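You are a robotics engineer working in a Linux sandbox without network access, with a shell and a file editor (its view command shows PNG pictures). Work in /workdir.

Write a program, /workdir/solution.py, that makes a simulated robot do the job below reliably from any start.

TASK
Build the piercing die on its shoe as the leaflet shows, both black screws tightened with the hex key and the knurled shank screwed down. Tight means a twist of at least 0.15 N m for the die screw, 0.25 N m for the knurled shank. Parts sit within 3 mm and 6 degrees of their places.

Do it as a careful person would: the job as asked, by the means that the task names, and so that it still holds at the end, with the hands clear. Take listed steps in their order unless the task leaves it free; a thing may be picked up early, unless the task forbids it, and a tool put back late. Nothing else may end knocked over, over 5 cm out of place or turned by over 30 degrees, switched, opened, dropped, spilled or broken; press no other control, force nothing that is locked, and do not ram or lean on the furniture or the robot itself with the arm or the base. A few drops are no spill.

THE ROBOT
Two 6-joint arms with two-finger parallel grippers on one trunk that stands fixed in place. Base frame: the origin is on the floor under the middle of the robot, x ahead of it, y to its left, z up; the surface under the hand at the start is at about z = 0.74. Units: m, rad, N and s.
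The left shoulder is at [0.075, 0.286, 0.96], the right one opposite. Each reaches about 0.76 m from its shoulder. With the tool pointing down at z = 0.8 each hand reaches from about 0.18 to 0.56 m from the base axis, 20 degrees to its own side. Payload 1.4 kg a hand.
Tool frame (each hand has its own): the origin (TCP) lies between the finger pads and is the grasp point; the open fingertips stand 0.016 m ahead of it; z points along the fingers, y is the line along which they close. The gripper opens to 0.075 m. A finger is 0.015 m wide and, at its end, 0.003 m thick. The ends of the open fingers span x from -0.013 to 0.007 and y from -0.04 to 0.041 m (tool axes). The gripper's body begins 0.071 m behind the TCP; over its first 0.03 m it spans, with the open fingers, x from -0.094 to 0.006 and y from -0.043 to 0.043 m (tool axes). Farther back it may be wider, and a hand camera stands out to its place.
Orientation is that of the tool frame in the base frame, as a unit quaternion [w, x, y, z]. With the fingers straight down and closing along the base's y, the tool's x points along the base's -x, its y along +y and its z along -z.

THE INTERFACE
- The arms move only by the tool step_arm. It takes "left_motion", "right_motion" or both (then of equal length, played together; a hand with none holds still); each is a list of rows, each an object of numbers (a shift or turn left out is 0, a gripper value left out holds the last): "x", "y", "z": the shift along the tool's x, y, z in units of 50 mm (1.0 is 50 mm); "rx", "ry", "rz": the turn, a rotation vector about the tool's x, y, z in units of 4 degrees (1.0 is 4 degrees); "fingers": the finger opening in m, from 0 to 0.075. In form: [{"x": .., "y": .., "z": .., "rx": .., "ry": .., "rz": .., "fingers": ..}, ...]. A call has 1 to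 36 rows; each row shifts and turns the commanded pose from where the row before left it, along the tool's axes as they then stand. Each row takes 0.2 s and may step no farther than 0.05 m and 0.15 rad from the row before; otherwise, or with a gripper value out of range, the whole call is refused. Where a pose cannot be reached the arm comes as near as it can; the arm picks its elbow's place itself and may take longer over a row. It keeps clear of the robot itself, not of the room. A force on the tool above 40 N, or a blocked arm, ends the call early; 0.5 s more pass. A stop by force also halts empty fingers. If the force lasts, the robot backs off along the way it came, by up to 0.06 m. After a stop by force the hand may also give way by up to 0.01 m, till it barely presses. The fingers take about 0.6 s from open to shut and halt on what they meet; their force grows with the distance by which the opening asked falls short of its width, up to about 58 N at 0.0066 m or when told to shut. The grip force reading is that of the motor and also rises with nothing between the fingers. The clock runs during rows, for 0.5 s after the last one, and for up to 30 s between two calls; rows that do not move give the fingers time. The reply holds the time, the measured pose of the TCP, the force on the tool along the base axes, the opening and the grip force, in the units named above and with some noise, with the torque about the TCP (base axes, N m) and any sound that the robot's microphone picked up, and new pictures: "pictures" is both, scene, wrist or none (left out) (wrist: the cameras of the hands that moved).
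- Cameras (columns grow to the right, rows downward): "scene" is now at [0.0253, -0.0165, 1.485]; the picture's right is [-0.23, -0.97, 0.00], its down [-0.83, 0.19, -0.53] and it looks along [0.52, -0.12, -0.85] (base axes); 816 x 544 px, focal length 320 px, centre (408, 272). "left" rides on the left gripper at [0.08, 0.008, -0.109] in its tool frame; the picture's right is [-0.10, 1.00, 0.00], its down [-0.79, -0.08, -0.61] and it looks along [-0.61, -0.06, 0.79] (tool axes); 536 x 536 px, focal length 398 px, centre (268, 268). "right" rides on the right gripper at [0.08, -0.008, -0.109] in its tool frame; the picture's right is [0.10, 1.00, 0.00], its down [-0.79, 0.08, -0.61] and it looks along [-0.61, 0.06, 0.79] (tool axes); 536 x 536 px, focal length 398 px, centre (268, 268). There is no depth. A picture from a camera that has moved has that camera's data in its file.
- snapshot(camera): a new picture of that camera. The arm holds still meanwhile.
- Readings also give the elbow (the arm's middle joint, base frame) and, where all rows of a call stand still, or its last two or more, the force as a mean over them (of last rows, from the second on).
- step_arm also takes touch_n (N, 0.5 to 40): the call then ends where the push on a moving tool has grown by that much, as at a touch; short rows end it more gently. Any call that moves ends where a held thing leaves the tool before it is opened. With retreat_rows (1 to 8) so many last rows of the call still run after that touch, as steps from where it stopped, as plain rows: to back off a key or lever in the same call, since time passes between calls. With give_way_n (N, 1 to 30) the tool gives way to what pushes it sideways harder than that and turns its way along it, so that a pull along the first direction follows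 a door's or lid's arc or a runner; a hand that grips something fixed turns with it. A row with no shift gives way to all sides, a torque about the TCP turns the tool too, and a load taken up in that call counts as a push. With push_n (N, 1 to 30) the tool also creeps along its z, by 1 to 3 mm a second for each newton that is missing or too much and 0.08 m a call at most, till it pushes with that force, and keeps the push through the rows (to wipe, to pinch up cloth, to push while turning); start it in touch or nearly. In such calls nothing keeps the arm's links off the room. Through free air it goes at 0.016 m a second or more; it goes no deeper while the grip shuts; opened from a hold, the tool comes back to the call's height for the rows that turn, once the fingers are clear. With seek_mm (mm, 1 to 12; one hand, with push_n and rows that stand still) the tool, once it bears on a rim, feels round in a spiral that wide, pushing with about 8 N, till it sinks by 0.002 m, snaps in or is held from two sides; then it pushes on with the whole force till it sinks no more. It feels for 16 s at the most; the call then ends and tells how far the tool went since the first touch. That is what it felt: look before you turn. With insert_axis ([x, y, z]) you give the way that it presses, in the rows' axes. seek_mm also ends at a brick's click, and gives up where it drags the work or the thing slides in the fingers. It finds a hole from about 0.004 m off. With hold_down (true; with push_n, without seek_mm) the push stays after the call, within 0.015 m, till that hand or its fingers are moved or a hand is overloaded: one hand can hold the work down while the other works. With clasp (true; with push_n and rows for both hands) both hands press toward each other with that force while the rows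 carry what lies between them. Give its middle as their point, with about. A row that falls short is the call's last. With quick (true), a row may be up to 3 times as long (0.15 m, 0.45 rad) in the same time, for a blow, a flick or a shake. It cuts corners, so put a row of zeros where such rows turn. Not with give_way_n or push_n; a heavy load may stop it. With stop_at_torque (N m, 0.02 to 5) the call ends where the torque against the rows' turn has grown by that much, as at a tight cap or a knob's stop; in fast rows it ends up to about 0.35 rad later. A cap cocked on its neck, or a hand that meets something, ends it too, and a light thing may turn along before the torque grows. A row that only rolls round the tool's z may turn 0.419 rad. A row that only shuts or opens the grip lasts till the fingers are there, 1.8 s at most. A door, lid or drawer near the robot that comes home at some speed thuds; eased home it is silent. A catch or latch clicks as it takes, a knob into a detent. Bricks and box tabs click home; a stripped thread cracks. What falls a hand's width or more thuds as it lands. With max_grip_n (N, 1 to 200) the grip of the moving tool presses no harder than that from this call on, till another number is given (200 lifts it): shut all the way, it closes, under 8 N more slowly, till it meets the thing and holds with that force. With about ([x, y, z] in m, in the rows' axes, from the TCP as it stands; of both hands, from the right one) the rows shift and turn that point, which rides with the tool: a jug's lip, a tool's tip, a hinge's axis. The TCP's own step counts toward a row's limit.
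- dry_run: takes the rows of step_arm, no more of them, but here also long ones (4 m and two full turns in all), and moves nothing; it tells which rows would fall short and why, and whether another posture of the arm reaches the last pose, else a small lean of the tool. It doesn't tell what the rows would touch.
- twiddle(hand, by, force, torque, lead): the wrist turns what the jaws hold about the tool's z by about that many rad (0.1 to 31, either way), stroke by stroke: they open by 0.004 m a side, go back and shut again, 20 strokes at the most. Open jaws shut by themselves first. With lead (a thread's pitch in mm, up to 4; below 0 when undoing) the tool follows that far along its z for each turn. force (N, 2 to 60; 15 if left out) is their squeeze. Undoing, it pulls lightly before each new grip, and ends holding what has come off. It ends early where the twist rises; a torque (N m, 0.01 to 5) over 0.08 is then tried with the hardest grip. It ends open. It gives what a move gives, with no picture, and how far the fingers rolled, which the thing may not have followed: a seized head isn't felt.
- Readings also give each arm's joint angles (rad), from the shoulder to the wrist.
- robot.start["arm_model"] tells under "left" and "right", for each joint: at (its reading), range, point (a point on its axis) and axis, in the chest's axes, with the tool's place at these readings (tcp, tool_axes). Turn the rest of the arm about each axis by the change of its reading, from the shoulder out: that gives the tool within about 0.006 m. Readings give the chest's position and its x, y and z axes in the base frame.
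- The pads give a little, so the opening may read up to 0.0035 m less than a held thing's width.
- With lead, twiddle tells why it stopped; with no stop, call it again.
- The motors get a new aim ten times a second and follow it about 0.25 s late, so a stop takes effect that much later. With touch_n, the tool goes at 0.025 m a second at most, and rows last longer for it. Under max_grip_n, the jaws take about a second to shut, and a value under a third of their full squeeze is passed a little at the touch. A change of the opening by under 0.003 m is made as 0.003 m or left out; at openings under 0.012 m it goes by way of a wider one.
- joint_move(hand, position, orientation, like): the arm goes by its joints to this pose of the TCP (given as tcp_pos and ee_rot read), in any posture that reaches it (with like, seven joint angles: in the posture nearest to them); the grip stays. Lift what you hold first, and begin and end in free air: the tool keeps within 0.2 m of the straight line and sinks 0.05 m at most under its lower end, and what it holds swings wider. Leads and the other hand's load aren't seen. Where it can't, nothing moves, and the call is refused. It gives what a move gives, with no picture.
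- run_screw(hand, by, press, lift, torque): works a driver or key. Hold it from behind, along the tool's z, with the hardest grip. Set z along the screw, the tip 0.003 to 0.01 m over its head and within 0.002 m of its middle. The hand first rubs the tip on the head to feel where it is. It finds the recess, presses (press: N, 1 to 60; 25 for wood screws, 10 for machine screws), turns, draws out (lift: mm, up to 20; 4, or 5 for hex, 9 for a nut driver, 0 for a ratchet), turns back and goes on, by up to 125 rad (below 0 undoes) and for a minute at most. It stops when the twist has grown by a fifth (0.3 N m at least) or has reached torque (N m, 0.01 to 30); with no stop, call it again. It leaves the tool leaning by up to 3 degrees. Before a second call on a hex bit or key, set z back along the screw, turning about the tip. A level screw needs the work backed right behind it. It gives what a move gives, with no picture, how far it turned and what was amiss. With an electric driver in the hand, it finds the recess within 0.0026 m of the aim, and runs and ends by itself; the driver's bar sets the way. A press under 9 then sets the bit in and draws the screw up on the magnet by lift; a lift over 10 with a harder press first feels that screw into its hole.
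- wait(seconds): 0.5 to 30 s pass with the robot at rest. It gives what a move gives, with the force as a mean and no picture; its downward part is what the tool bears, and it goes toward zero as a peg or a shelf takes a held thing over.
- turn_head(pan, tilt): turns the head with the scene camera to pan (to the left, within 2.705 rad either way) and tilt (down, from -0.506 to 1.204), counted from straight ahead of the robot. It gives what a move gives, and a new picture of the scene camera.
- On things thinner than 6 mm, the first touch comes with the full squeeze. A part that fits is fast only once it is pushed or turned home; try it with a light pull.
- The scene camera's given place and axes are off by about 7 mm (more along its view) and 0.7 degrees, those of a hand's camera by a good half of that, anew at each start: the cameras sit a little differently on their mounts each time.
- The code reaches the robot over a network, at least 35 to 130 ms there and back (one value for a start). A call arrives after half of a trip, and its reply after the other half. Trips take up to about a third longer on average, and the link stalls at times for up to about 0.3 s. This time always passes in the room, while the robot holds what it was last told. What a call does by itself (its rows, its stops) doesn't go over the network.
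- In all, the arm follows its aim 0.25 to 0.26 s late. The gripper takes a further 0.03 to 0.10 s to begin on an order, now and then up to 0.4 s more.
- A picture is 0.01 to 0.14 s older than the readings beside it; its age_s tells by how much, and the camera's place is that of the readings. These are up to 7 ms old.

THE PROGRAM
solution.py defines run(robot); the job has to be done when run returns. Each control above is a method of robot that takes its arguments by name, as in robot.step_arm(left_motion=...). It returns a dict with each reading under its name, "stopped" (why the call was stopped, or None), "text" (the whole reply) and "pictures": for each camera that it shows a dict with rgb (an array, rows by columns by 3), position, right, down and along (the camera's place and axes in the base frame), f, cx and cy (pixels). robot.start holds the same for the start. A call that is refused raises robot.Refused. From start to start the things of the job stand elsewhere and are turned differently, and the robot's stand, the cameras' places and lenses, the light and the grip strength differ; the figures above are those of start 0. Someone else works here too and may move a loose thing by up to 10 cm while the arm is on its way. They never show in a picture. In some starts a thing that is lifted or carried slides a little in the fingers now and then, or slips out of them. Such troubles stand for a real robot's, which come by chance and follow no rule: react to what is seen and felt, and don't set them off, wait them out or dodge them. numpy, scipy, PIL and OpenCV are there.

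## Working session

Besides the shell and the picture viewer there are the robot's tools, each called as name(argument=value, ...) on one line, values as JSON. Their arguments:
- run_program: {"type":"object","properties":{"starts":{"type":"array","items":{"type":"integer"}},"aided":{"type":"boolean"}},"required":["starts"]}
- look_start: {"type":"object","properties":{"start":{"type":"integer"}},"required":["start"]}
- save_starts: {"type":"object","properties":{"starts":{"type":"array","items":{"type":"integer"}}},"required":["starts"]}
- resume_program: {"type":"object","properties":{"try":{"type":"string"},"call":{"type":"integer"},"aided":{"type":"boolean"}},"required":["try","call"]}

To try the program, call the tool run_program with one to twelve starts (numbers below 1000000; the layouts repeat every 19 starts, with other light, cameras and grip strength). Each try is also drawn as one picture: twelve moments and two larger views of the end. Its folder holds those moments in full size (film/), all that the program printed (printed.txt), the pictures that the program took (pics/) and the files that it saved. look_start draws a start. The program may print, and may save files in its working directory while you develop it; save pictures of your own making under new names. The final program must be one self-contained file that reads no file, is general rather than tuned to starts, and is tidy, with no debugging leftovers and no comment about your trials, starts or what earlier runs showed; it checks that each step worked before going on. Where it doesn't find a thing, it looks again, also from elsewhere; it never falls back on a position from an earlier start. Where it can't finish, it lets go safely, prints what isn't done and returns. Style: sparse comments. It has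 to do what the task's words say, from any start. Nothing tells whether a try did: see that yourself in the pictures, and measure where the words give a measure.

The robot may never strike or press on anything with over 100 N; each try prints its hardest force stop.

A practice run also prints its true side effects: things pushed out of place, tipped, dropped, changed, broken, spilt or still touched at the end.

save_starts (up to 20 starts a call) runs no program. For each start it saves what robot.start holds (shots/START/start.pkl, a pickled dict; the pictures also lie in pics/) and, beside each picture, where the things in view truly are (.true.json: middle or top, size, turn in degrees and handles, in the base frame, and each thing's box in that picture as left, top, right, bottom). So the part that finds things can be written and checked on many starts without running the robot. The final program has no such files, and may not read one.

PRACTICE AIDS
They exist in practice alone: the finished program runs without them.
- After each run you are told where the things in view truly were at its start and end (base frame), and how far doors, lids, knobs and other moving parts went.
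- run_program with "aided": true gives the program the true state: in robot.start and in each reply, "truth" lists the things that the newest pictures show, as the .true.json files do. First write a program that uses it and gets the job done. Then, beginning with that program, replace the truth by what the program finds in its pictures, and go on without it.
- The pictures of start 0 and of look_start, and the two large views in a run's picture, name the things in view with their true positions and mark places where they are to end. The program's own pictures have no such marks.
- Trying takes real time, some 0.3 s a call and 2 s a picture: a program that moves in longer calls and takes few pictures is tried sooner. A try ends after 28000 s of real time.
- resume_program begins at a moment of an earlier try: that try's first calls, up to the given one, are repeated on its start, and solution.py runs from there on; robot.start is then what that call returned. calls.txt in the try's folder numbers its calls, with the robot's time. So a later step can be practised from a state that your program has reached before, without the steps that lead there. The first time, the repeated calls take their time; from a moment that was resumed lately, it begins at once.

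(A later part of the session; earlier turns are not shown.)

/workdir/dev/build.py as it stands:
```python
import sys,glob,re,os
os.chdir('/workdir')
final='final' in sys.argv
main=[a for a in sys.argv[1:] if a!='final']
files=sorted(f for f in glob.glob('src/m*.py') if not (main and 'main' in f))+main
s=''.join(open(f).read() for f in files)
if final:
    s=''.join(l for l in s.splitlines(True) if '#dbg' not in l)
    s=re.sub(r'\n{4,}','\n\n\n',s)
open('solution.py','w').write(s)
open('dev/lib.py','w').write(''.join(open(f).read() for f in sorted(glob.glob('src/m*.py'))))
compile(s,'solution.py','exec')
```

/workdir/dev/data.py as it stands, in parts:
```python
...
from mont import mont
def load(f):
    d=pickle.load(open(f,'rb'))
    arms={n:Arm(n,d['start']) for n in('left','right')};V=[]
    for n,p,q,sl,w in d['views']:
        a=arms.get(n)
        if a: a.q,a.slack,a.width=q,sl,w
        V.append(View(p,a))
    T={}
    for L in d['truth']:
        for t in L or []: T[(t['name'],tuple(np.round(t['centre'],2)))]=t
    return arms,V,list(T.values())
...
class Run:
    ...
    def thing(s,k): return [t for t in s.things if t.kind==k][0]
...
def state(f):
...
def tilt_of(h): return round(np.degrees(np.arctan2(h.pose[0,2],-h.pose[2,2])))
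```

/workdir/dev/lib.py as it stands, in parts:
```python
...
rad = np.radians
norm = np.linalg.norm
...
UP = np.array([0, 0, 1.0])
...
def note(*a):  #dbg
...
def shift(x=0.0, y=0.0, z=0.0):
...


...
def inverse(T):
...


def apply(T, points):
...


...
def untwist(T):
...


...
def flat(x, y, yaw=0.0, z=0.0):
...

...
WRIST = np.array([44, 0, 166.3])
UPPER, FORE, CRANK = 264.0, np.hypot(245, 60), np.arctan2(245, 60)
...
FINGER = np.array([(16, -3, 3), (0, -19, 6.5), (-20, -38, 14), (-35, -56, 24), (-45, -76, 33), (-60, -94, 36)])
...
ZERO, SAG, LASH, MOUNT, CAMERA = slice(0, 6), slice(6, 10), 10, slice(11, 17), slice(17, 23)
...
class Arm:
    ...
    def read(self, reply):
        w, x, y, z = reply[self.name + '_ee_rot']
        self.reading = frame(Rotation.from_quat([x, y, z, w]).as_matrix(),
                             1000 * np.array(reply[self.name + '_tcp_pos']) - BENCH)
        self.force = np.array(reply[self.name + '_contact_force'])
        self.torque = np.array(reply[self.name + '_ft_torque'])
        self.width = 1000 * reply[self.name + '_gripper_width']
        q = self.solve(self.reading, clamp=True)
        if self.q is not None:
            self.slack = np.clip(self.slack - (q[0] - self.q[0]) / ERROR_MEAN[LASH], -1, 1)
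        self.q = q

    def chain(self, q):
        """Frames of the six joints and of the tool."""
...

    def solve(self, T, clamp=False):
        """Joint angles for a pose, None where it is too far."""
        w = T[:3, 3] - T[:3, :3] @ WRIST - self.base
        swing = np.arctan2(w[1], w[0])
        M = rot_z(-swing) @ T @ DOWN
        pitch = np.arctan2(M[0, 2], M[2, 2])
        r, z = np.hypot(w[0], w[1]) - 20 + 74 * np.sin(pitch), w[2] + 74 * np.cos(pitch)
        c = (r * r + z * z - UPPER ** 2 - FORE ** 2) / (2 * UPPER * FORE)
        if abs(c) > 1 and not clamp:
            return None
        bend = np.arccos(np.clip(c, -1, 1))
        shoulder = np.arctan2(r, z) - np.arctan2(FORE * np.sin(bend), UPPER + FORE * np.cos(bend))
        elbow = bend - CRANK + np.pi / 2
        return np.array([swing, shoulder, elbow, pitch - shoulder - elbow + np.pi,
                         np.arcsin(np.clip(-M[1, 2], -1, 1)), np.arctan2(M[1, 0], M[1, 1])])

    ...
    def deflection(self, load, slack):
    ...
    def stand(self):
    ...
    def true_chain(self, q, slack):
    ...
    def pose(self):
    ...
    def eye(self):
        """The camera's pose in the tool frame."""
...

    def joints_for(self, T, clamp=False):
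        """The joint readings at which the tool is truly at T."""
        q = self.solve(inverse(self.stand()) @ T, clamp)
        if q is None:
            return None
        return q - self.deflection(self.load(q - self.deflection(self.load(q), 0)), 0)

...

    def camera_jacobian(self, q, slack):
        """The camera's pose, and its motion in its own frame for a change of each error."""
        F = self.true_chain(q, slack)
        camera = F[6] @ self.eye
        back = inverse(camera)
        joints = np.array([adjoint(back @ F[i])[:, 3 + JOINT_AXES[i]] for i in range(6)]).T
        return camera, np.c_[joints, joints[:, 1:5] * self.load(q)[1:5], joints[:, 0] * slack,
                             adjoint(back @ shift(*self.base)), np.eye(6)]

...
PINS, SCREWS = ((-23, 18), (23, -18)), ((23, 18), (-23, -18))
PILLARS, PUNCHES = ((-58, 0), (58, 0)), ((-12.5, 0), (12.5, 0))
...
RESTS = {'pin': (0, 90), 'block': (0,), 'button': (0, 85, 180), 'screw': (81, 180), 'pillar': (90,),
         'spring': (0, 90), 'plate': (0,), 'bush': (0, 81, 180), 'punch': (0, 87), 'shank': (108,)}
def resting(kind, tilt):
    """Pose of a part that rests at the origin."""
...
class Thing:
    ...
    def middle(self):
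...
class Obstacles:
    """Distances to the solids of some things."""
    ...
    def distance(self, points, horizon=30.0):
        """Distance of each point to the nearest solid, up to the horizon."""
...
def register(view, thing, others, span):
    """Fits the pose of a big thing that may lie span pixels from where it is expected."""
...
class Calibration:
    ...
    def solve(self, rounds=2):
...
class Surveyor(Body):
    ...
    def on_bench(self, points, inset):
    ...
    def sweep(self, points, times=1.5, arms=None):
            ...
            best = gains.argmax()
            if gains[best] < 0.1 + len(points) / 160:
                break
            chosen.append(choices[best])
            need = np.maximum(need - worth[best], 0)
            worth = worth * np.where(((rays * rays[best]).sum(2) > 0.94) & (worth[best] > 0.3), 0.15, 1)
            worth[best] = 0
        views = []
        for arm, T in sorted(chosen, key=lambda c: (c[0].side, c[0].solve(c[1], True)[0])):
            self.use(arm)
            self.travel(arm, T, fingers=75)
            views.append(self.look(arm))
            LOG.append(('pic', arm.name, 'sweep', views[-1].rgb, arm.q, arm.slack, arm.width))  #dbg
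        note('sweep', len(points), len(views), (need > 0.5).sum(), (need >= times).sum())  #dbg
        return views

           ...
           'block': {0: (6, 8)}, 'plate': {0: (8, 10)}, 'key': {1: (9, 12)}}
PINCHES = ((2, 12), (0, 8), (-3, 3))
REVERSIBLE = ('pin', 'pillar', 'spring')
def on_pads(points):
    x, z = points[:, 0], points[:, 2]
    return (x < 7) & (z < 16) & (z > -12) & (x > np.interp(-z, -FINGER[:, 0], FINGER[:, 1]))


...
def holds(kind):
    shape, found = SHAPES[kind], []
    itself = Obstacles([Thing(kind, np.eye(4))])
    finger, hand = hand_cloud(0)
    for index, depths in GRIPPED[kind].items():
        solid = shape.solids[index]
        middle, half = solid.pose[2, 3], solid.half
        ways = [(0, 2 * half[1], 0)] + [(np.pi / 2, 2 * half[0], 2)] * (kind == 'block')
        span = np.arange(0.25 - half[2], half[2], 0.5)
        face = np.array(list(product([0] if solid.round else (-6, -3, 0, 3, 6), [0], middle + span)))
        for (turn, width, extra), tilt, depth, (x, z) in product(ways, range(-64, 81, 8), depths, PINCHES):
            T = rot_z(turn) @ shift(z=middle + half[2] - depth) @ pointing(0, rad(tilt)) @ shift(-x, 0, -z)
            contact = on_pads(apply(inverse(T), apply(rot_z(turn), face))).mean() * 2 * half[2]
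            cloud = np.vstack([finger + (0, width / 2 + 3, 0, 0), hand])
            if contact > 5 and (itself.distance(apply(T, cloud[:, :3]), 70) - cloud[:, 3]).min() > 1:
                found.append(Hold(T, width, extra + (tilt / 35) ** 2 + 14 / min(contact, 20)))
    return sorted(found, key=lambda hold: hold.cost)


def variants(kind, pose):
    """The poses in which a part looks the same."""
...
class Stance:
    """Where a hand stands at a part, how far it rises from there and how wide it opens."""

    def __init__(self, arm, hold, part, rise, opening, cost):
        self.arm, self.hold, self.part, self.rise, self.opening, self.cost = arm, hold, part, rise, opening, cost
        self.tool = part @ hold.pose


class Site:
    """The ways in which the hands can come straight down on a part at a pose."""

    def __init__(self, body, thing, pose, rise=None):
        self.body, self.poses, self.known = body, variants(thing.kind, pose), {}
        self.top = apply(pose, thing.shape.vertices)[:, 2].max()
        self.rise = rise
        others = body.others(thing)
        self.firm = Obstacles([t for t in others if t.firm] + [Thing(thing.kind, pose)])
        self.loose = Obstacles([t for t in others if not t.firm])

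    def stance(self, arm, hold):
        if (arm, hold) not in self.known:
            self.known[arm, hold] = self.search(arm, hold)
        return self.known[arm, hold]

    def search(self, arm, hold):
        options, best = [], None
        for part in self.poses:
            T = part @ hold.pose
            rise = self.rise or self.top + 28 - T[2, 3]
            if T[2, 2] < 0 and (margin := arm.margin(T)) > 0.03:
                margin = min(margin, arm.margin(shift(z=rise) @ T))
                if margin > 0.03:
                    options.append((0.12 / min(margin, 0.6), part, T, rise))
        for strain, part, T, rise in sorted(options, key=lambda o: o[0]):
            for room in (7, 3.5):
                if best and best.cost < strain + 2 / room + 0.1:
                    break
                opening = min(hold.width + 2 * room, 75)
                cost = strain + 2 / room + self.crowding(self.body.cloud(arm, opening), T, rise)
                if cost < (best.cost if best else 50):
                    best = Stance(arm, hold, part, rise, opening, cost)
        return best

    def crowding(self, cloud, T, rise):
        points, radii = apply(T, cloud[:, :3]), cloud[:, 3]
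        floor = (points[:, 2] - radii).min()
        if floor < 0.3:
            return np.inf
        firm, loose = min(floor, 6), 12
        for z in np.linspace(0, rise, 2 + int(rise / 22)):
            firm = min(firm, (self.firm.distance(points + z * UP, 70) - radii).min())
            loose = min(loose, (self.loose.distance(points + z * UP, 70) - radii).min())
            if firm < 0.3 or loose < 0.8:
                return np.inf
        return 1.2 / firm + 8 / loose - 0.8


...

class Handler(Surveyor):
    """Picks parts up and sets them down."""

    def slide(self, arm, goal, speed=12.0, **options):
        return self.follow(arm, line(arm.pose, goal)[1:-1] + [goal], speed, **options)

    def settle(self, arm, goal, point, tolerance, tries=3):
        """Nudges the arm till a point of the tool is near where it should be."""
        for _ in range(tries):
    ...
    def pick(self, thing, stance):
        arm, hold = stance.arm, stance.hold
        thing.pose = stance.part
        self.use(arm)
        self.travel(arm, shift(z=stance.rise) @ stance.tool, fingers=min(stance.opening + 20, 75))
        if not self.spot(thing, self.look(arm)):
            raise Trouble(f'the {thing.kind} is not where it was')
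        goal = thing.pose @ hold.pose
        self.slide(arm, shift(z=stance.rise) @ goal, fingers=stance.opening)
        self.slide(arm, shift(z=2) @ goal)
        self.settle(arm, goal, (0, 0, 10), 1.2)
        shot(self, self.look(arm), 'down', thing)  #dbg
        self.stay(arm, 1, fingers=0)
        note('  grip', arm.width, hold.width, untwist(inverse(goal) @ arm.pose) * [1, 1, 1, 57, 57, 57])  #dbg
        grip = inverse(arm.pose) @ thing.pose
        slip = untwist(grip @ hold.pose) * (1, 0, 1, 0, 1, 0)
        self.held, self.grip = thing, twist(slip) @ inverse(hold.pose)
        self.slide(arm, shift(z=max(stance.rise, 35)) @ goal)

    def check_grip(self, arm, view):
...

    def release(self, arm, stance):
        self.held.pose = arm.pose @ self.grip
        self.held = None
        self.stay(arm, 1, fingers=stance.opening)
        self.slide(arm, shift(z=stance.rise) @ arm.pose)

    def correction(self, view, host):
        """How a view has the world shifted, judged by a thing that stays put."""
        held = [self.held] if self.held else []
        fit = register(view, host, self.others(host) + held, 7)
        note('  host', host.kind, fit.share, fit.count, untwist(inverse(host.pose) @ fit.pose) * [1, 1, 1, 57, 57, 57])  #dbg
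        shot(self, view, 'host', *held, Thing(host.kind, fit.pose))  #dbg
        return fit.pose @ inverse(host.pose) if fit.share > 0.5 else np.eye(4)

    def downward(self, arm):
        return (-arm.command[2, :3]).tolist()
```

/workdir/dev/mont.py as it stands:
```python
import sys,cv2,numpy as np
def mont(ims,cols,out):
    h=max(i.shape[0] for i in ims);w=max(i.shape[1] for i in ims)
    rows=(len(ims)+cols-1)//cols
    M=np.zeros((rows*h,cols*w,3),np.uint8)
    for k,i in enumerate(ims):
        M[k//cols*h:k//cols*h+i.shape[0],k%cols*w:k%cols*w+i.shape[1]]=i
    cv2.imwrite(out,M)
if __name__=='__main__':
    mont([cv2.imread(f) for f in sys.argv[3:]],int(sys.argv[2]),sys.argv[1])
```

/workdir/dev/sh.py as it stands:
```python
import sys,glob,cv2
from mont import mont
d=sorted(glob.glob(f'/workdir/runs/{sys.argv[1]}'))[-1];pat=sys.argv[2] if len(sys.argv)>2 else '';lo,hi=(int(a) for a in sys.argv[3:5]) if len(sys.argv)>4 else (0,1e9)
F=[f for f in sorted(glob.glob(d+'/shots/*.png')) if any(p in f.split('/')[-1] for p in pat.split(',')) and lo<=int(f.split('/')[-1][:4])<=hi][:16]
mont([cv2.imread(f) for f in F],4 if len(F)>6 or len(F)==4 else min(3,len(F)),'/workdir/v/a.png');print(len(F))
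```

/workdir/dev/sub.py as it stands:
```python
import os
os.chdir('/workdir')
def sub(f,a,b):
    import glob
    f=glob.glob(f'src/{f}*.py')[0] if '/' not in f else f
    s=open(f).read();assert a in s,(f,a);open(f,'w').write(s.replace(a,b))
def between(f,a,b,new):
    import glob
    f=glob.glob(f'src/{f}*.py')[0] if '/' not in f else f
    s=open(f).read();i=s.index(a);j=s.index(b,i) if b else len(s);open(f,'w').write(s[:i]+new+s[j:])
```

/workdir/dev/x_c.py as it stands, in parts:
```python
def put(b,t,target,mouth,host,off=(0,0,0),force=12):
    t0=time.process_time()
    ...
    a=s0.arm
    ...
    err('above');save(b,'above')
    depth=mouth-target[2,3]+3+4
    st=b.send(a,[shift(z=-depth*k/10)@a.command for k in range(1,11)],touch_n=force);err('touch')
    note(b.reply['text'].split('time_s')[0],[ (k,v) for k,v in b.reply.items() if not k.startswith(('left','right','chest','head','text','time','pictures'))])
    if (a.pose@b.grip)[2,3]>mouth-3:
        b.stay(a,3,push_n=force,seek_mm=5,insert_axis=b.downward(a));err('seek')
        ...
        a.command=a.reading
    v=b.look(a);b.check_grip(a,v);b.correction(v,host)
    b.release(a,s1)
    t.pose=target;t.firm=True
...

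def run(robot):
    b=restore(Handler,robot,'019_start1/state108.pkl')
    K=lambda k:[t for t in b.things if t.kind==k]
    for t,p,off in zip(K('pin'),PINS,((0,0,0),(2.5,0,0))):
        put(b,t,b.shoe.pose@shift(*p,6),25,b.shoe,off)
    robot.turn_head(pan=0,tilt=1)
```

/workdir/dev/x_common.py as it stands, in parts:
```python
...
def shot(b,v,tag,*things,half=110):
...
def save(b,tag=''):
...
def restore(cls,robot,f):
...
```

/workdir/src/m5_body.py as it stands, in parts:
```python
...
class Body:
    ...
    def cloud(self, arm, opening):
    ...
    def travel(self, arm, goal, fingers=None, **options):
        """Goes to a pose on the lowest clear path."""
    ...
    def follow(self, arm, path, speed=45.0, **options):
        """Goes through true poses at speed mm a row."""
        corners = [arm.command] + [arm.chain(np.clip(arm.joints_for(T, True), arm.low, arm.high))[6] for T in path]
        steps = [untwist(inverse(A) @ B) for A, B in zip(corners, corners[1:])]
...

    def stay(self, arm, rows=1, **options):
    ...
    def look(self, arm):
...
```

```bash
cd /workdir; cat runs/021_start1/notes.txt; python dev/sh.py 021_start1
```

```text
pin plan left 3.42 1.69 0.73 1.0 tilt 24.0 [-3.05  0.   39.78] 0.34
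  spot pin q 0.72 1.0 share 0.59 68 [-2.  0.  0.] [ 0.57  0.02 -0.64  0.12]
   miss [-0.68  0.68 -3.63]
   miss [-0.03  0.28 -0.16]
  grip 8.4 10.0 [ 0.57 -0.63  0.99  0.26 -0.01  0.33]
  in hand 0.72 36 [-0.95 -0.2  -0.25  0.04 -0.81 -0.02] 8.4
  host shoe 0.77 168 [ 1.49 -0.88  0.03  0.26 -0.29  0.19]
   miss [ 1.47  0.   -0.95]
   miss [-0.82 -0.48 -0.35]
   miss [-0.88  0.16  0.27]
  in hand 0.69 36 [ 0.04 -0.11  0.08 -0.04  0.14  0.02] 8.4
  host shoe 0.75 159 [ 1.4  -0.39 -0.84  0.33 -0.39  0.06]
    above [ 1.5  -0.43 22.91] F [-5.   4.4  0.2] w 8.4 None 261.2
== state 122 above
    touch [-0.59  0.3  -1.3 ] F [-4.   5.2  3.2] w 8.4 None 263.8
 [('stopped', None)]
  in hand 0.22 37 [ 0.2  -0.05  0.26 -0.01  0.6   0.  ] 8.4
  host shoe 0.74 131 [ 1.61  0.39 -1.57  0.36 -0.45  0.15]
== state 127 pin
pin plan left 3.17 1.69 0.63 0.85 tilt 24.0 [-3.05  0.   39.78] 0.34
  spot pin q 1.76 1.0 share 0.72 67 [-2.5  1.   0. ] [ 0.54 -0.49 -0.42  0.15]
   miss [-0.36 -1.01 -3.39]
   miss [ 0.06 -0.47 -0.69]
  grip 8.4 10.0 [-0.19  0.32 -0.23 -0.21  0.01  0.23]
  in hand 0.66 38 [-0.93 -0.12  0.51  0.04 -0.84 -0.01] 8.4
  host shoe 0.79 189 [ 0.88  0.08 -0.8   0.34 -0.25  0.08]
   miss [ 1.35  1.12 -0.88]
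   miss [0.22 0.27 0.11]
  in hand 0.74 38 [-0.17 -0.24  0.56 -0.03 -0.34  0.02] 8.4
  host shoe 0.8 182 [ 2.09 -0.97 -0.79  0.34 -0.24  0.22]
    above [ 1.53 -2.08 21.42] F [-3.8  4.3  0. ] w 8.4 None 282.6
== state 140 above
    touch [ 0.04 -0.32 -1.74] F [ 2.5 -3.   8.2] w 8.4 None 285.1
 [('stopped', None)]
  in hand 0.18 38 [-0.08  0.07  0.08 -0.06  0.43  0.02] 8.4
  host shoe 0.8 167 [ 2.08 -0.97 -1.55  0.33 -0.23  0.24]
== state 145 pin
12
```

View /workdir/v/a.png

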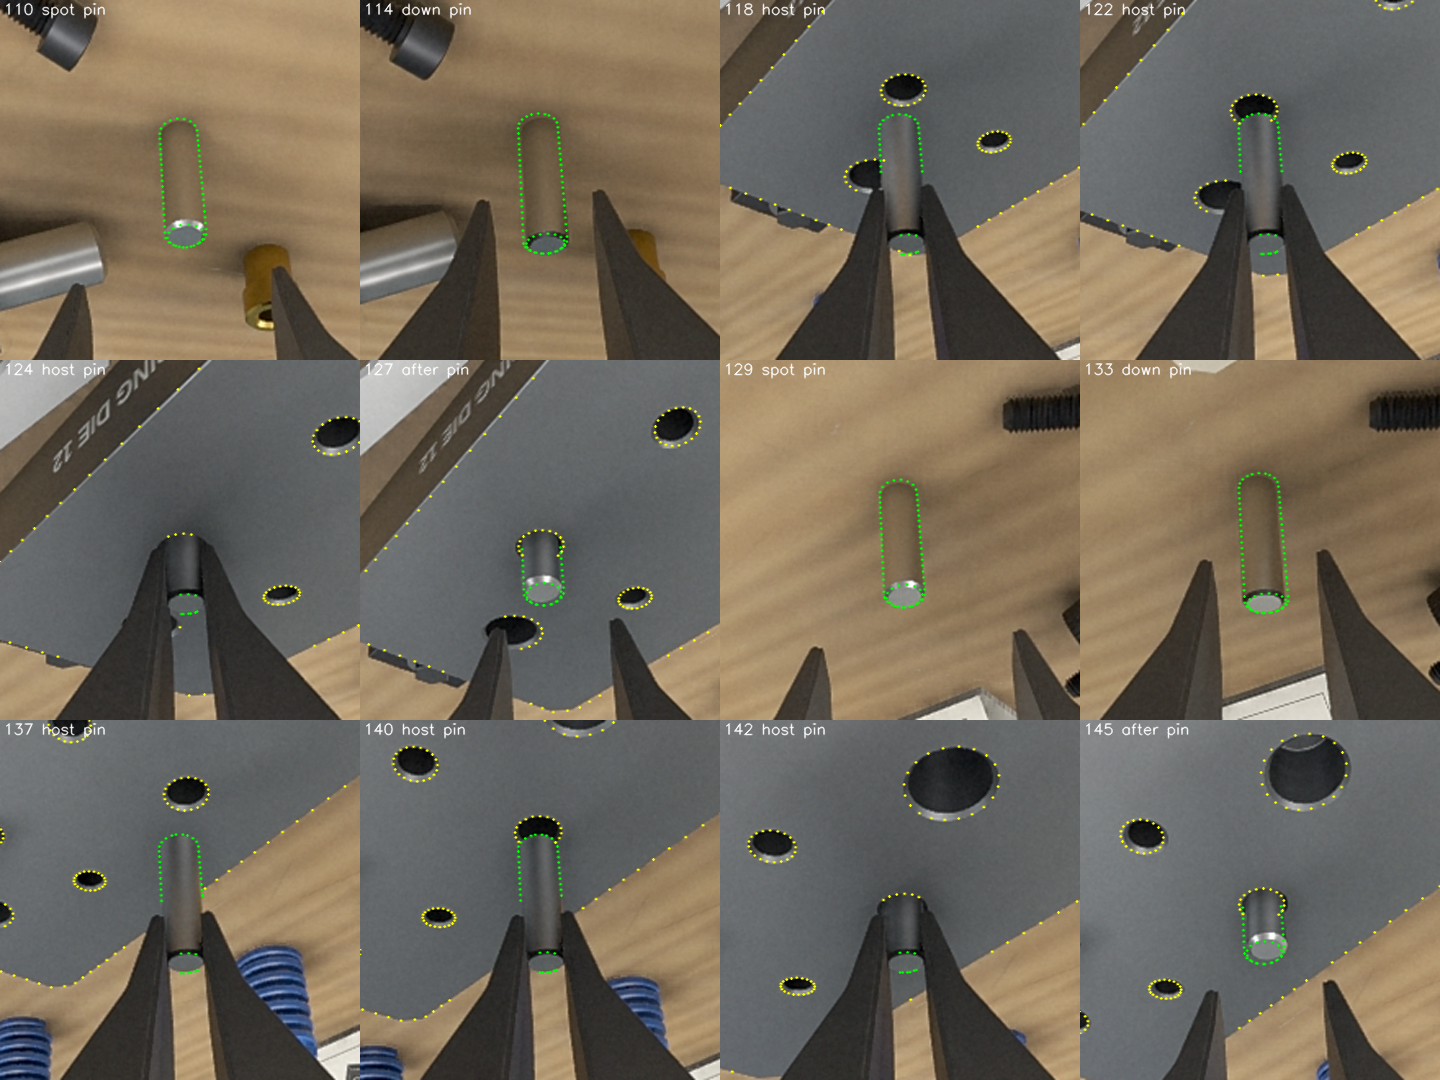

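```bash
cd /workdir; PYTHONPATH=dev python - <<'E'
from sub import *
sub('dev/x_c.py',"""    b=restore(Handler,robot,'019_start1/state108.pkl')
    K=lambda k:[t for t in b.things if t.kind==k]
    for t,p,off in zip(K('pin'),PINS,((0,0,0),(2.5,0,0))):
        put(b,t,b.shoe.pose@shift(*p,6),25,b.shoe,off)
""","""    b=restore(Handler,robot,'021_start1/state145.pkl')
    K=lambda k:[t for t in b.things if t.kind==k]
    blk=K('block')[0];put(b,blk,b.shoe.pose@shift(z=25),39.5,b.shoe)
    for t,p in zip(K('button'),PUNCHES): put(b,t,b.shoe.pose@shift(*p,25),41,blk)
    for t,p in zip(K('screw'),SCREWS): put(b,t,b.shoe.pose@shift(*p,29),41,blk)
""")
sub('dev/x_c.py',"""    note(b.reply['text'].split('time_s')[0],[ (k,v) for k,v in b.reply.items() if not k.startswith(('left','right','chest','head','text','time','pictures'))])
    if""","""    if""")
sub('dev/x_c.py',"depth=mouth-target[2,3]+3+4","depth=mouth-target[2,3]+3+(4 if t.kind!='screw' else 0)")
sub('dev/x_c.py',"v=b.look(a);b.check_grip(a,v);b.correction(v,host)\n","")
sub('dev/x_c.py',"        b.release(a,s1)","    b.release(a,s1)")
sub('m8',"        shot(self, self.look(arm), 'down', thing)  #dbg\n","")
E
python dev/build.py dev/x_common.py dev/x_c.py
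```

```text
(no output)
```

resume_program(try="021_start1", call=145)

```text
start 1: the program crashed; ended at 319 s after 20 calls; force stops 0; side effects: none; picture: runs/022_start1/film.png
truly, at the start (base frame, m): guide pillar middle [0.493, 0.22, 0.801], turned -90.0 degrees; dowel pin middle [0.571, 0.049, 0.757], turned -74.0 degrees; die button middle [0.655, 0.178, 0.752], turned 39.0 degrees; die spring middle [0.592, -0.161, 0.765], turned 62.0 degrees; punch middle [0.355, -0.022, 0.764], turned 161.0 degrees; guide pillar middle [0.493, 0.17, 0.801], turned -90.0 degrees; dowel pin middle [0.605, 0.137, 0.757], turned 37.0 degrees; die button middle [0.375, 0.023, 0.752], turned -173.0 degrees; die spring middle [0.535, -0.288, 0.765], turned 70.0 degrees; guide bush middle [0.48, -0.378, 0.753], turned -77.0 degrees; punch middle [0.273, -0.118, 0.764], turned -120.0 degrees; die block middle [0.356, -0.33, 0.748], turned 153.0 degrees; punch plate middle [0.361, -0.175, 0.749], turned 80.0 degrees; die screw middle [0.599, -0.094, 0.745], turned 7.0 degrees; die screw middle [0.57, 0.097, 0.745], turned -115.0 degrees; knurled shank middle [0.651, 0.09, 0.759], turned 116.0 degrees
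truly, at the end (base frame, m): guide pillar middle [0.493, 0.22, 0.801], turned -90.0 degrees; dowel pin middle [0.476, -0.087, 0.763], turned -90.0 degrees; die button middle [0.655, 0.178, 0.752], turned 39.0 degrees; die spring middle [0.592, -0.161, 0.765], turned 62.0 degrees; guide bush middle [0.35, -0.593, 0.753], turned 149.0 degrees; punch middle [0.355, -0.022, 0.764], turned 161.0 degrees; guide pillar middle [0.493, 0.17, 0.801], turned -90.0 degrees; dowel pin middle [0.44, -0.133, 0.763], turned -23.0 degrees; die button middle [0.375, 0.023, 0.752], turned -173.0 degrees; die spring middle [0.535, -0.288, 0.765], turned 70.0 degrees; guide bush middle [0.48, -0.378, 0.753], turned -77.0 degrees; punch middle [0.273, -0.118, 0.764], turned -120.0 degrees; die block middle [0.458, -0.11, 0.773], turned -90.0 degrees; punch plate middle [0.361, -0.175, 0.749], turned 80.0 degrees; die screw middle [0.599, -0.094, 0.745], turned 7.0 degrees; die screw middle [0.57, 0.097, 0.745], turned -115.0 degrees
Traceback (most recent call last):
  File "solution.py", line 1600, in run
    for t,p in zip(K('button'),PUNCHES): put(b,t,b.shoe.pose@shift(*p,25),41,blk)
                                         ~~~^^^^^^^^^^^^^^^^^^^^^^^^^^^^^^^^^^^^^
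  File "solution.py", line 1574, in put
    c,s0,s1=transfer(b.arms,t.kind,src,dst)
    ^^^^^^^
TypeError: cannot unpack non-iterable NoneType object
```

```bash
cd /workdir; grep -v miss runs/022_start1/notes.txt; python dev/sh.py 022_start1
```

```text
block plan right 2.84 1.49 0.67 0.68 tilt 0.0 [ 2.  0. 20.] 0.04
  spot block q 2.01 1.0 share 0.86 244 [ 2. -1.  0.] [-0.71  0.64  1.26 -0.28]
  grip 55.8 56.0 [ 0.38 -0.37  0.19 -0.05 -0.02 -0.12]
  in hand 0.91 204 [-0.91  0.41  0.1  -0.04 -0.16  0.25] 55.8
  host shoe 0.87 86 [ 0.39 -0.61  0.99 -0.05 -0.16 -0.02]
  in hand 0.93 204 [-0.08 -0.01  0.12  0.09 -0.08 -0.01] 55.8
  host shoe 0.89 73 [-0.38 -1.1   1.51 -0.18 -0.02 -0.02]
    above [ 0.15  1.79 16.71] F [-2.6 -2.1 -3.6] w 55.8 None 313.6
== state 161 above
    touch [ 0.4   0.64 -0.83] F [-3.7 -1.6  2.8] w 55.8 None 316.2
== state 165 block
4
```

View /workdir/v/a.png

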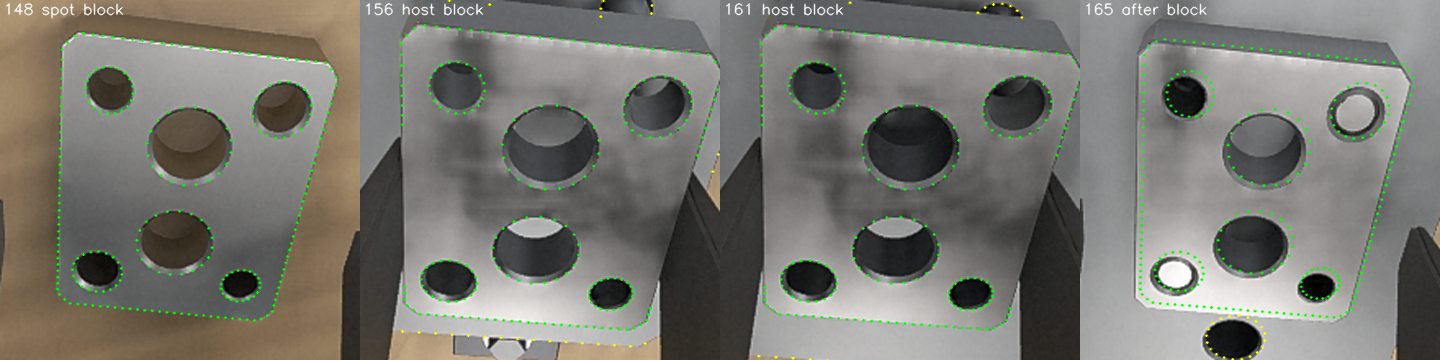

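```bash
cd /workdir; export OMP_NUM_THREADS=1 OPENBLAS_NUM_THREADS=1; PYTHONPATH=dev python - <<'E'
from sub import *
between('m1',"    def solve(","    def load(",'''    def solve(self, T):
        """Joint angles for one pose or many; the arm is stretched where they are too far."""
        x, y, z = np.moveaxis(T[..., :3, 3] - T[..., :3, :3] @ WRIST - self.base, -1, 0)
        swing = np.arctan2(y, x)
        R = np.moveaxis(T[..., :3, :3] * (-1, 1, -1), (-2, -1), (0, 1))
        out, across = np.cos(swing) * R[0] + np.sin(swing) * R[1], np.cos(swing) * R[1] - np.sin(swing) * R[0]
        pitch = np.arctan2(out[2], R[2, 2])
        r, z = np.hypot(x, y) - 20 + 74 * np.sin(pitch), z + 74 * np.cos(pitch)
        bend = np.arccos(np.clip((r * r + z * z - UPPER ** 2 - FORE ** 2) / (2 * UPPER * FORE), -1, 1))
        shoulder = np.arctan2(r, z) - np.arctan2(FORE * np.sin(bend), UPPER + FORE * np.cos(bend))
        elbow = bend - CRANK + np.pi / 2
        return np.stack([swing, shoulder, elbow, pitch - shoulder - elbow + np.pi,
                         np.arcsin(np.clip(-across[2], -1, 1)), np.arctan2(across[0], across[1])], -1)

''')
between('m1',"    def joints_for(","    def camera_jacobian(",'''    def joints_for(self, T):
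        """The joint readings at which the tool is truly at T, or as near as they allow."""
        q = self.solve(inverse(self.stand()) @ T)
        return np.clip(q - self.deflection(self.load(q - self.deflection(self.load(q), 0)), 0), self.low, self.high)

    def nearest(self, T):
        return T if self.margin(T) >= 0 else self.true_chain(self.joints_for(T), 0)[6]

    def margin(self, T):
        """How far the joints stay from their limits at one pose or many, in rad."""
        q = self.solve(inverse(self.stand()) @ T) - self.error[ZERO]
        return np.minimum(q - self.low, self.high - q).min(-1)

''')
sub('m1',", clamp=True)",")")
sub('m5',"arm.chain(np.clip(arm.joints_for(T, True), arm.low, arm.high))[6]","arm.chain(arm.joints_for(T))[6]")
sub('m6',"c[0].solve(c[1], True)","c[0].solve(c[1])")
sub('m7',"PINCHES = ((2, 12), (0, 8), (-3, 3))","PINCHES = ((3, 13), (1.5, 11), (0, 8), (-3, 3))")
sub('m7',"return (x < 7) & (z < 16) & (z > -12) & (x > np.interp(-z, -FINGER[:, 0], FINGER[:, 1]))","return (x < 6) & (z < 15) & (z > -12) & (x > np.interp(-z, -FINGER[:, 0], FINGER[:, 1]) + 1)")
sub('m7',"if contact > 5 and","if contact > 4 and")
sub('m7',"14 / min(contact, 20)))","14 / min(contact, 20) + (z > 12) / 2))")
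between('m7',"class Site:",None,'''class Site:
    """The ways in which the hands can come straight down on a part at a pose.

    A part that goes into something comes from above the mouth, and may be let go a little early.
    """

    def __init__(self, body, thing, pose, mouth=None, drops=(0,)):
        self.body, self.pose, self.mouth, self.drops, self.known = body, pose, mouth, drops, {}
        self.variants = np.array(variants(thing.kind, pose))
        self.top = apply(pose, thing.shape.vertices)[:, 2].max()
        others = body.others(thing)
        self.firm = Obstacles([t for t in others if t.firm])
        self.loose = Obstacles([t for t in others if not t.firm])

    def stance(self, arm, hold):
        if (arm, hold) not in self.known:
            self.known[arm, hold] = self.search(arm, hold)
        return self.known[arm, hold]

    def search(self, arm, hold):
        tools, best = self.variants @ hold.pose, None
        rise = max(self.top + 26 - tools[:, 2, 3].min(), 20 if self.mouth is None else self.mouth + 12 - self.pose[2, 3])
        margins = np.minimum(*arm.margin(np.array([tools, shift(z=rise) @ tools]))) * (tools[:, 2, 2] < 0)
        for i in np.argsort(-margins)[:(margins > 0.03).sum()]:
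            for drop, room in product(self.drops, (7, 3.5)):
                cost = 0.12 / min(margins[i], 0.6) + 2 / room + drop / 10
                if best and best.cost < cost + 0.1:
                    continue
                opening = min(hold.width + 2 * room, 75)
                cost += self.crowding(self.body.cloud(arm, opening), shift(z=drop) @ tools[i], rise - drop)
                if cost < (best.cost if best else 50):
                    best = Stance(arm, hold, self.variants[i], rise, drop, opening, cost)
        return best

    def crowding(self, cloud, T, rise):
        points, radii = apply(T, cloud[:, :3]), cloud[:, 3]
        if (points[:, 2] - 1.5 * radii).min() < 0:
            return np.inf
        firm, loose = 6, 12
        for z in np.linspace(0, rise, 2 + int(rise / 22)):
            firm = min(firm, (self.firm.distance(points + z * UP, 60) - radii).min())
            if firm < 0.5:
                return np.inf
            loose = min(loose, (self.loose.distance(points + z * UP, 65) - radii).min())
            if loose < 0.8:
                return np.inf
        return 1.8 / firm + 12 / loose - 1.3


def transfer(arms, kind, source, target, bound=40.0):
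    """The cheapest pair of stances that carries a part from one site to another, with its cost."""
    best = None
    for hold in holds(kind):
        if hold.cost + 1.1 > bound:
            break
        for arm in arms:
            if (a := source.stance(arm, hold)) and hold.cost + a.cost + 0.55 < bound and (b := target.stance(arm, hold)):
                if hold.cost + a.cost + b.cost < bound:
                    bound = hold.cost + a.cost + b.cost
                    best = (bound, a, b)
    return best


class Planner(Surveyor):
    """Finds a way to bring a part to a site, with a stop between where one grasp cannot do it."""

    def free_places(self, thing, count):
        """Clear places on the bench, spread out, the handiest first."""
        grid = np.mgrid[180:700:15, -800:800:15, 10:11].reshape(3, -1).T.astype(float)
        size = max(thing.shape.radius, thing.shape.height / 2)
        grid = grid[self.on_bench(grid, 35 + size)]
        room = Obstacles(self.others(thing)).distance(grid, 200) - size
        reach = np.array([norm(grid[:, :2] - arm.base[:2], axis=1) for arm in self.arms])
        cost = 900 / np.clip(room, 1, 70) + np.maximum(reach - 400, 0).sum(0) / 12 + np.maximum(300 - reach, 0).sum(0) / 4
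        cost[room < 14] = np.inf
        places = []
        while len(places) < count and np.isfinite(cost.min()):
            places.append(grid[cost.argmin(), :2])
            cost[norm(grid[:, :2] - places[-1], axis=1) < 70] = np.inf
        return places

    def stops(self, thing):
        """Sites where a part can be set down on its way, each with a price for the risk."""
        kind, shape = thing.kind, thing.shape
        upright = thing.pose[2, 2] > 0.9
        if not upright and kind in ('shank', 'pillar', 'screw'):
            taken = Obstacles([t for t in self.others(thing) if not t.firm])
            foot = shape.solids[0]
            for x, y, z, radius in self.rack.shape.holes:
                pose = self.rack.pose @ shift(x, y, max(6, z - 2 * foot.half[2]))
                if foot.half[0] + 0.2 < radius < shape.radius + 1 and taken.distance(apply(pose, shape.skin)).min() > 8:
                    yield Site(self, thing, pose, z, (0, 4, 8)), 3 / (radius - foot.half[0])
        for x, y in self.free_places(thing, 8):
            for tilt in RESTS[kind]:
                if tilt == 0 or not upright and tilt < 180:
                    for yaw in [0] if shape.round and tilt == 0 else range(0, 360 if shape.round else 180, 30):
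                        yield Site(self, thing, flat(x, y, rad(yaw)) @ resting(kind, tilt)), 1.5 * (tilt > 0)

    def route(self, thing, target):
        """The cost of the best way, its first two stances, and the site that they lead to."""
        source = Site(self, thing, thing.pose)
        direct = transfer(self.arms, thing.kind, source, target)
        best = (*direct, target) if direct else (80.0, None, None, None)
        for site, risk in self.stops(thing) if best[0] > 10 else ():
            spent = 3 + risk
            if first := transfer(self.arms, thing.kind, source, site, min(best[0] - spent - 2.5, 40)):
                second = transfer(self.arms, thing.kind, site, target, min(best[0] - spent - first[0], 40))
                if (total := spent + first[0] + (second[0] if second else 45)) < best[0]:
                    best = (total, *first[1:], site)
        return best
''')
sub('m7',"""    def __init__(self, arm, hold, part, rise, opening, cost):
        self.arm, self.hold, self.part, self.rise, self.opening, self.cost = arm, hold, part, rise, opening, cost
""","""    def __init__(self, arm, hold, part, rise, drop, opening, cost):
        self.arm, self.hold, self.part = arm, hold, part
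        self.rise, self.drop, self.opening, self.cost = rise, drop, opening, cost
""")
sub('m8',"class Handler(Surveyor)","class Handler(Planner)")
E
python dev/build.py dev/x_common.py dev/x_c.py; cd dev; cat > p1.py <<'E'
from data import *
SEQ=[('pin',PINS,5,25,(0,3,6)),('block',[(0,0)],25,40,(0,3)),('button',PUNCHES,25,41,(0,3,6)),('screw',SCREWS,25,41,(0,3,6)),('pillar',PILLARS,6,25,(0,)),('spring',PILLARS,25,116,(0,8,16)),('plate',[(0,0)],75,116,(0,)),('bush',PILLARS,75,116,(0,3,6)),('punch',PUNCHES,53,93,(0,4,8)),('shank',[(0,0)],91,93,(0,))]
def dry(b,verbose=True):
  out=[]
  for kind,places,z,mouth,drops in SEQ:
    for p in places:
        T=b.shoe.pose@shift(*p,z)
        for k in range(4):
            t0=time.time();L=[t for t in b.things if t.kind==kind and not t.firm]
            if not L: break
            t=L[0];dst=Site(b,t,T,mouth,drops)
            c,s,d,site=b.route(t,dst)
            if not s: out.append(f'{kind} NO WAY {t.middle}');b.things.remove(t);b.things.append(Thing(kind,T));b.things[-1].firm=True;break
            o=f'{kind} {s.arm.name[0]} c{c:.1f} a{tilt_of(s.hold)} ({s.hold.cost:.1f},{s.cost:.1f},{d.cost:.1f}) drop{d.drop} {time.time()-t0:.0f}s'
            if site is not dst: o+=f' from {t.middle.round()} VIA {site.pose[:3,3].round()} {site.pose[2,2]:.1f}'
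            if verbose or c>9: out.append(o)
            t.pose=site.pose
            if site is dst: t.firm=True;break
  return out
if __name__=='__main__':
    b=state('019_start1/state108.pkl');print('\n'.join(dry(b)))
E
python p1.py
```

```text
pin l c3.5 a32 (2.1,0.5,1.0) drop3 0s
pin l c3.3 a24 (1.7,0.6,1.0) drop3 1s
block r c2.7 a-8 (1.3,0.5,0.9) drop3 0s
button l c4.5 a32 (2.4,0.6,1.5) drop6 0s
button r c3.2 a0 (1.6,0.5,1.2) drop6 1s
screw r c14.7 a-56 (4.3,0.5,0.5) drop0 1s from [589. -98.   6.] VIA [292. 112.   4.] 0.2
screw l c4.9 a48 (3.6,0.5,0.8) drop0 0s
screw r c6.2 a-40 (3.8,1.2,1.2) drop3 0s
pillar l c3.0 a40 (2.0,0.5,0.5) drop0 0s
pillar l c2.1 a24 (1.2,0.5,0.5) drop0 0s
spring r c2.1 a16 (0.9,0.7,0.5) drop0 0s
spring r c1.9 a8 (0.8,0.5,0.7) drop0 0s
plate r c2.2 a8 (1.1,0.6,0.6) drop0 0s
bush r c3.3 a0 (1.6,0.5,1.3) drop6 1s
bush r c3.4 a0 (1.6,0.5,1.4) drop6 1s
punch r c3.8 a0 (2.0,0.5,1.3) drop4 1s
punch r c3.8 a0 (2.0,0.5,1.4) drop4 1s
shank NO WAY [645.03  84.28  19.06]
```

```bash
cd /workdir; export OMP_NUM_THREADS=1 OPENBLAS_NUM_THREADS=1; PYTHONPATH=dev python - <<'E'
from sub import *
sub('m7',"drop / 10","drop / 6")
between('m8',"    def release(",None,'''    def release(self, arm, stance):
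        self.held.pose = arm.pose @ self.grip
        self.held = None
        self.stay(arm, 1, fingers=stance.opening)
        self.slide(arm, shift(z=stance.rise) @ arm.pose)

    def correction(self, view, host):
        """How a view has the world shifted, judged by a thing that stays put."""
        held = [self.held] if self.held else []
        fit = register(view, host, self.others(host) + held, 7)
        note('  host', host.kind, fit.share, fit.count, untwist(inverse(host.pose) @ fit.pose) * [1, 1, 1, 57, 57, 57])  #dbg
        shot(self, view, 'host', *held, Thing(host.kind, fit.pose))  #dbg
        return fit.pose @ inverse(host.pose) if fit.share > 0.5 else np.eye(4)

    def downward(self, arm):
        return (-arm.command[2, :3]).tolist()

    def lower(self, arm, part, force):
        """Lowers the held part to a pose, or till it bears on something. Returns how far it is short."""
        def short():
            return (arm.pose @ self.grip)[2, 3] - part[2, 3]

        depth = short() + 1.5
        steps = int(depth / 4) + 2
        offset = inverse(arm.chain(arm.joints_for(arm.pose))[6]) @ arm.command
        goal = shift(z=-1.5) @ part @ inverse(self.grip)
        self.follow(arm, [shift(z=depth * k / steps) @ goal for k in range(steps - 1, -1, -1)], 4, touch_n=force)
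        note('   lower', (arm.pose @ self.grip)[:3, 3] - part[:3, 3], 'F', arm.force, arm.width, self.reply['stopped'])  #dbg
        return short()

    def seek(self, arm, width, force):
        self.stay(arm, 2, push_n=force, seek_mm=width, insert_axis=self.downward(arm))
        note('   seek', [k + str(v) for k, v in self.reply.items() if not k.startswith(('left', 'right', 'chest', 'head', 'text', 'pictures'))], arm.force)  #dbg
        arm.command = arm.reading

    def set_down(self, stance, site, host=None):
        arm = stance.arm
        self.travel(arm, shift(z=stance.rise) @ stance.part @ inverse(self.grip))
        view = self.look(arm)
        self.check_grip(arm, view)
        part = (self.correction(view, host) if host else np.eye(4)) @ stance.part
        entry = 3 if site.mouth is None else site.mouth - site.pose[2, 3] + 3
        goal = shift(z=entry) @ part @ inverse(self.grip)
        self.slide(arm, goal, 6)
        self.settle(arm, goal, self.grip[:3, 3], 1.2)
        part = shift(z=stance.drop) @ part
        for _ in range(2):
            if self.lower(arm, part, 10) < 2.5 or site.mouth is None:
                break
            self.seek(arm, 5, 10)
        self.release(arm, stance)
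''')
sub('m8',"        offset = inverse(arm.chain(arm.joints_for(arm.pose))[6]) @ arm.command\n","")
E
cat > dev/x_c.py <<'E'


def put(b,t,p,z,mouth,drops,host):
    T=b.shoe.pose@shift(*p,z)
    for k in range(3):
        dst=Site(b,t,T,mouth,drops)
        c,s,d,site=b.route(t,dst)
        note(t.kind,'plan',s.arm.name,c,'tilt',round(np.degrees(np.arctan2(s.hold.pose[0,2],-s.hold.pose[2,2]))),s.hold.pose[:3,3],'drop',d.drop,'direct' if site is dst else site.pose[:3,3])
        b.pick(t,s);b.set_down(d,site,host if site is dst else b.rack if site.mouth else None)
        t.pose=site.pose
        if site is dst: break
    t.firm=True
    shot(b,b.look(s.arm),'after',t,host);save(b,t.kind)

def run(robot):
    b=restore(Handler,robot,'022_start1/state165.pkl')
    K=lambda k:[t for t in b.things if t.kind==k]
    blk=K('block')[0]
    for t,p in zip(K('button'),PUNCHES): put(b,t,p,25,41,(0,3,6),blk)
    for t,p in zip(K('screw'),SCREWS): put(b,t,p,25,41,(0,3,6),blk)
    robot.turn_head(pan=0,tilt=1)
E
python dev/build.py dev/x_common.py dev/x_c.py
```

```text
(no output)
```

resume_program(try="022_start1", call=165)

```text
start 1: the program ran to its end; ended at 487 s after 86 calls; force stops 0; side effects: none; picture: runs/023_start1/film.png
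truly, at the start (base frame, m): guide pillar middle [0.493, 0.22, 0.801], turned -90.0 degrees; dowel pin middle [0.571, 0.049, 0.757], turned -74.0 degrees; die button middle [0.655, 0.178, 0.752], turned 39.0 degrees; die spring middle [0.592, -0.161, 0.765], turned 62.0 degrees; punch middle [0.355, -0.022, 0.764], turned 161.0 degrees; guide pillar middle [0.493, 0.17, 0.801], turned -90.0 degrees; dowel pin middle [0.605, 0.137, 0.757], turned 37.0 degrees; die button middle [0.375, 0.023, 0.752], turned -173.0 degrees; die spring middle [0.535, -0.288, 0.765], turned 70.0 degrees; guide bush middle [0.48, -0.378, 0.753], turned -77.0 degrees; punch middle [0.273, -0.118, 0.764], turned -120.0 degrees; die block middle [0.356, -0.33, 0.748], turned 153.0 degrees; punch plate middle [0.361, -0.175, 0.749], turned 80.0 degrees; die screw middle [0.599, -0.094, 0.745], turned 7.0 degrees; die screw middle [0.57, 0.097, 0.745], turned -115.0 degrees; knurled shank middle [0.651, 0.09, 0.759], turned 116.0 degrees
truly, at the end (base frame, m): guide pillar middle [0.493, 0.22, 0.801], turned -90.0 degrees; dowel pin middle [0.476, -0.087, 0.762], turned -90.0 degrees; die button middle [0.458, -0.122, 0.778], turned 22.0 degrees; die spring middle [0.592, -0.161, 0.765], turned 62.0 degrees; guide bush middle [0.35, -0.593, 0.753], turned 149.0 degrees; punch middle [0.355, -0.022, 0.764], turned 161.0 degrees; guide pillar middle [0.493, 0.17, 0.801], turned -90.0 degrees; dowel pin middle [0.44, -0.133, 0.762], turned -23.0 degrees; die button middle [0.458, -0.098, 0.778], turned -39.0 degrees; die spring middle [0.535, -0.288, 0.765], turned 70.0 degrees; guide bush middle [0.48, -0.378, 0.753], turned -77.0 degrees; punch middle [0.273, -0.118, 0.764], turned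 -120.0 degrees; die block middle [0.458, -0.11, 0.773], turned -90.0 degrees; punch plate middle [0.361, -0.175, 0.749], turned 80.0 degrees; die screw middle [0.44, -0.087, 0.779], turned 153.0 degrees; die screw middle [0.475, -0.131, 0.796], turned -76.0 degrees
```

```bash
cd /workdir; grep -v miss runs/023_start1/notes.txt; python dev/sh.py 023_start1
```

```text
button plan left 4.89 tilt 32 [-4.56  0.   30.12] drop 6 direct
  spot button q 2.08 1.0 share 0.47 127 [-2.5  0.   0. ] [-0.1   0.04 -0.9   0.16]
  grip 16.6 19.0 [ 1.13 -0.4   1.76  0.07 -0.21  0.29]
  in hand 0.57 81 [-1.12 -0.33  0.99  0.25 -0.55 -0.14] 16.6
  host block 0.77 227 [ 2.16  0.15 -0.31 -0.08 -0.04  0.26]
   lower [-0.35 -1.88 -0.55] F [-0.7  1.4  1.4] 16.6 None
== state 183 button
button plan right 3.62 tilt 0 [ 1.5  0.  31. ] drop 6 direct
  spot button q 2.1 1.0 share 0.59 119 [1. 0. 0.] [-0.21  0.05  0.22 -0.07]
  grip 17.6 19.0 [ 0.02 -0.5   0.5   0.06  0.07 -0.12]
  in hand 0.62 82 [-0.51  0.4  -0.01 -0.    0.39  0.01] 17.6
  host block 0.93 186 [-0.09 -1.2   0.21 -0.41 -0.21 -0.3 ]
   lower [-0.26  0.3   0.81] F [1.  0.8 1. ] 17.6 None
== state 201 button
screw plan right 14.73 tilt -56 [ 9.96  0.   31.41] drop 0 [292.16 112.4    3.86]
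  spot screw q 1.92 1.0 share 0.63 70 [ 3. -2.  0.] [-0.33  0.21  0.07  0.25]
  grip 12.0 13.0 [-0.37 -0.34 -0.08 -0.08 -0.17 -0.14]
  in hand 0.72 32 [-0.05  0.15 -0.86 -0.07  1.41 -0.08] 12.0
   lower [0.8  0.14 1.5 ] F [-3.7 -5.4  8.1] 12.0 None
screw plan left 4.94 tilt 48 [-7.17  0.   34.98] drop 0 direct
  spot screw q 1.48 1.0 share 0.73 55 [-0.5  0.   0. ] [-0.13  0.41 -0.24  0.05]
  grip 11.6 13.0 [ 3.73  1.85 -0.32 -0.18  2.56  0.69]
  in hand 0.41 41 [ 0.48 -0.54  0.44  0.29  0.1  -0.23] 11.6
  host block 0.73 183 [ 2.02  0.07  0.27 -0.24  0.22  0.04]
  stop left stopped in row 6 (left hand): the force on the tool changed by as much as was asked; the commanded pose now lies on the row's line, as far along as the tool got [] [-2.9  2.6  0.7]
   lower [ 1.23 -1.39  3.94] F [-2.9  2.6  0.7] 11.6 stopped in row 6 (left hand): the force on the tool changed by as much as was asked; the commanded pose now lies on the row's line, as far along as the tool got
   seek ['stoppedNone', 'time_s446.3', 'the left tool went since the first touch[-0.0006, 0.0005, -0.0017]'] [-6.7  6.6 16.3]
   lower [-1.61 -1.91 -1.33] F [-10.6   9.6  23.1] 11.6 None
== state 233 screw
screw plan right 6.36 tilt -40 [10.65  0.   32.53] drop 3 direct
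  spot screw q 1.65 1.0 share 0.42 64 [ 6.5 11.   0. ] [-0.39  0.09 -0.28  1.03]
  grip 11.8 13.0 [-0.65 -0.34 -0.44 -0.19  0.04 -0.2 ]
  in hand 0.37 27 [-0.19 -0.01 -0.46 -0.01 -1.09  0.  ] 11.8
  host block 0.84 176 [-0.04 -0.76  0.36 -0.16 -0.46 -0.16]
   lower [-0.7   1.37  0.11] F [-0.2  0.1  3.3] 11.8 None
== state 250 screw
13
```

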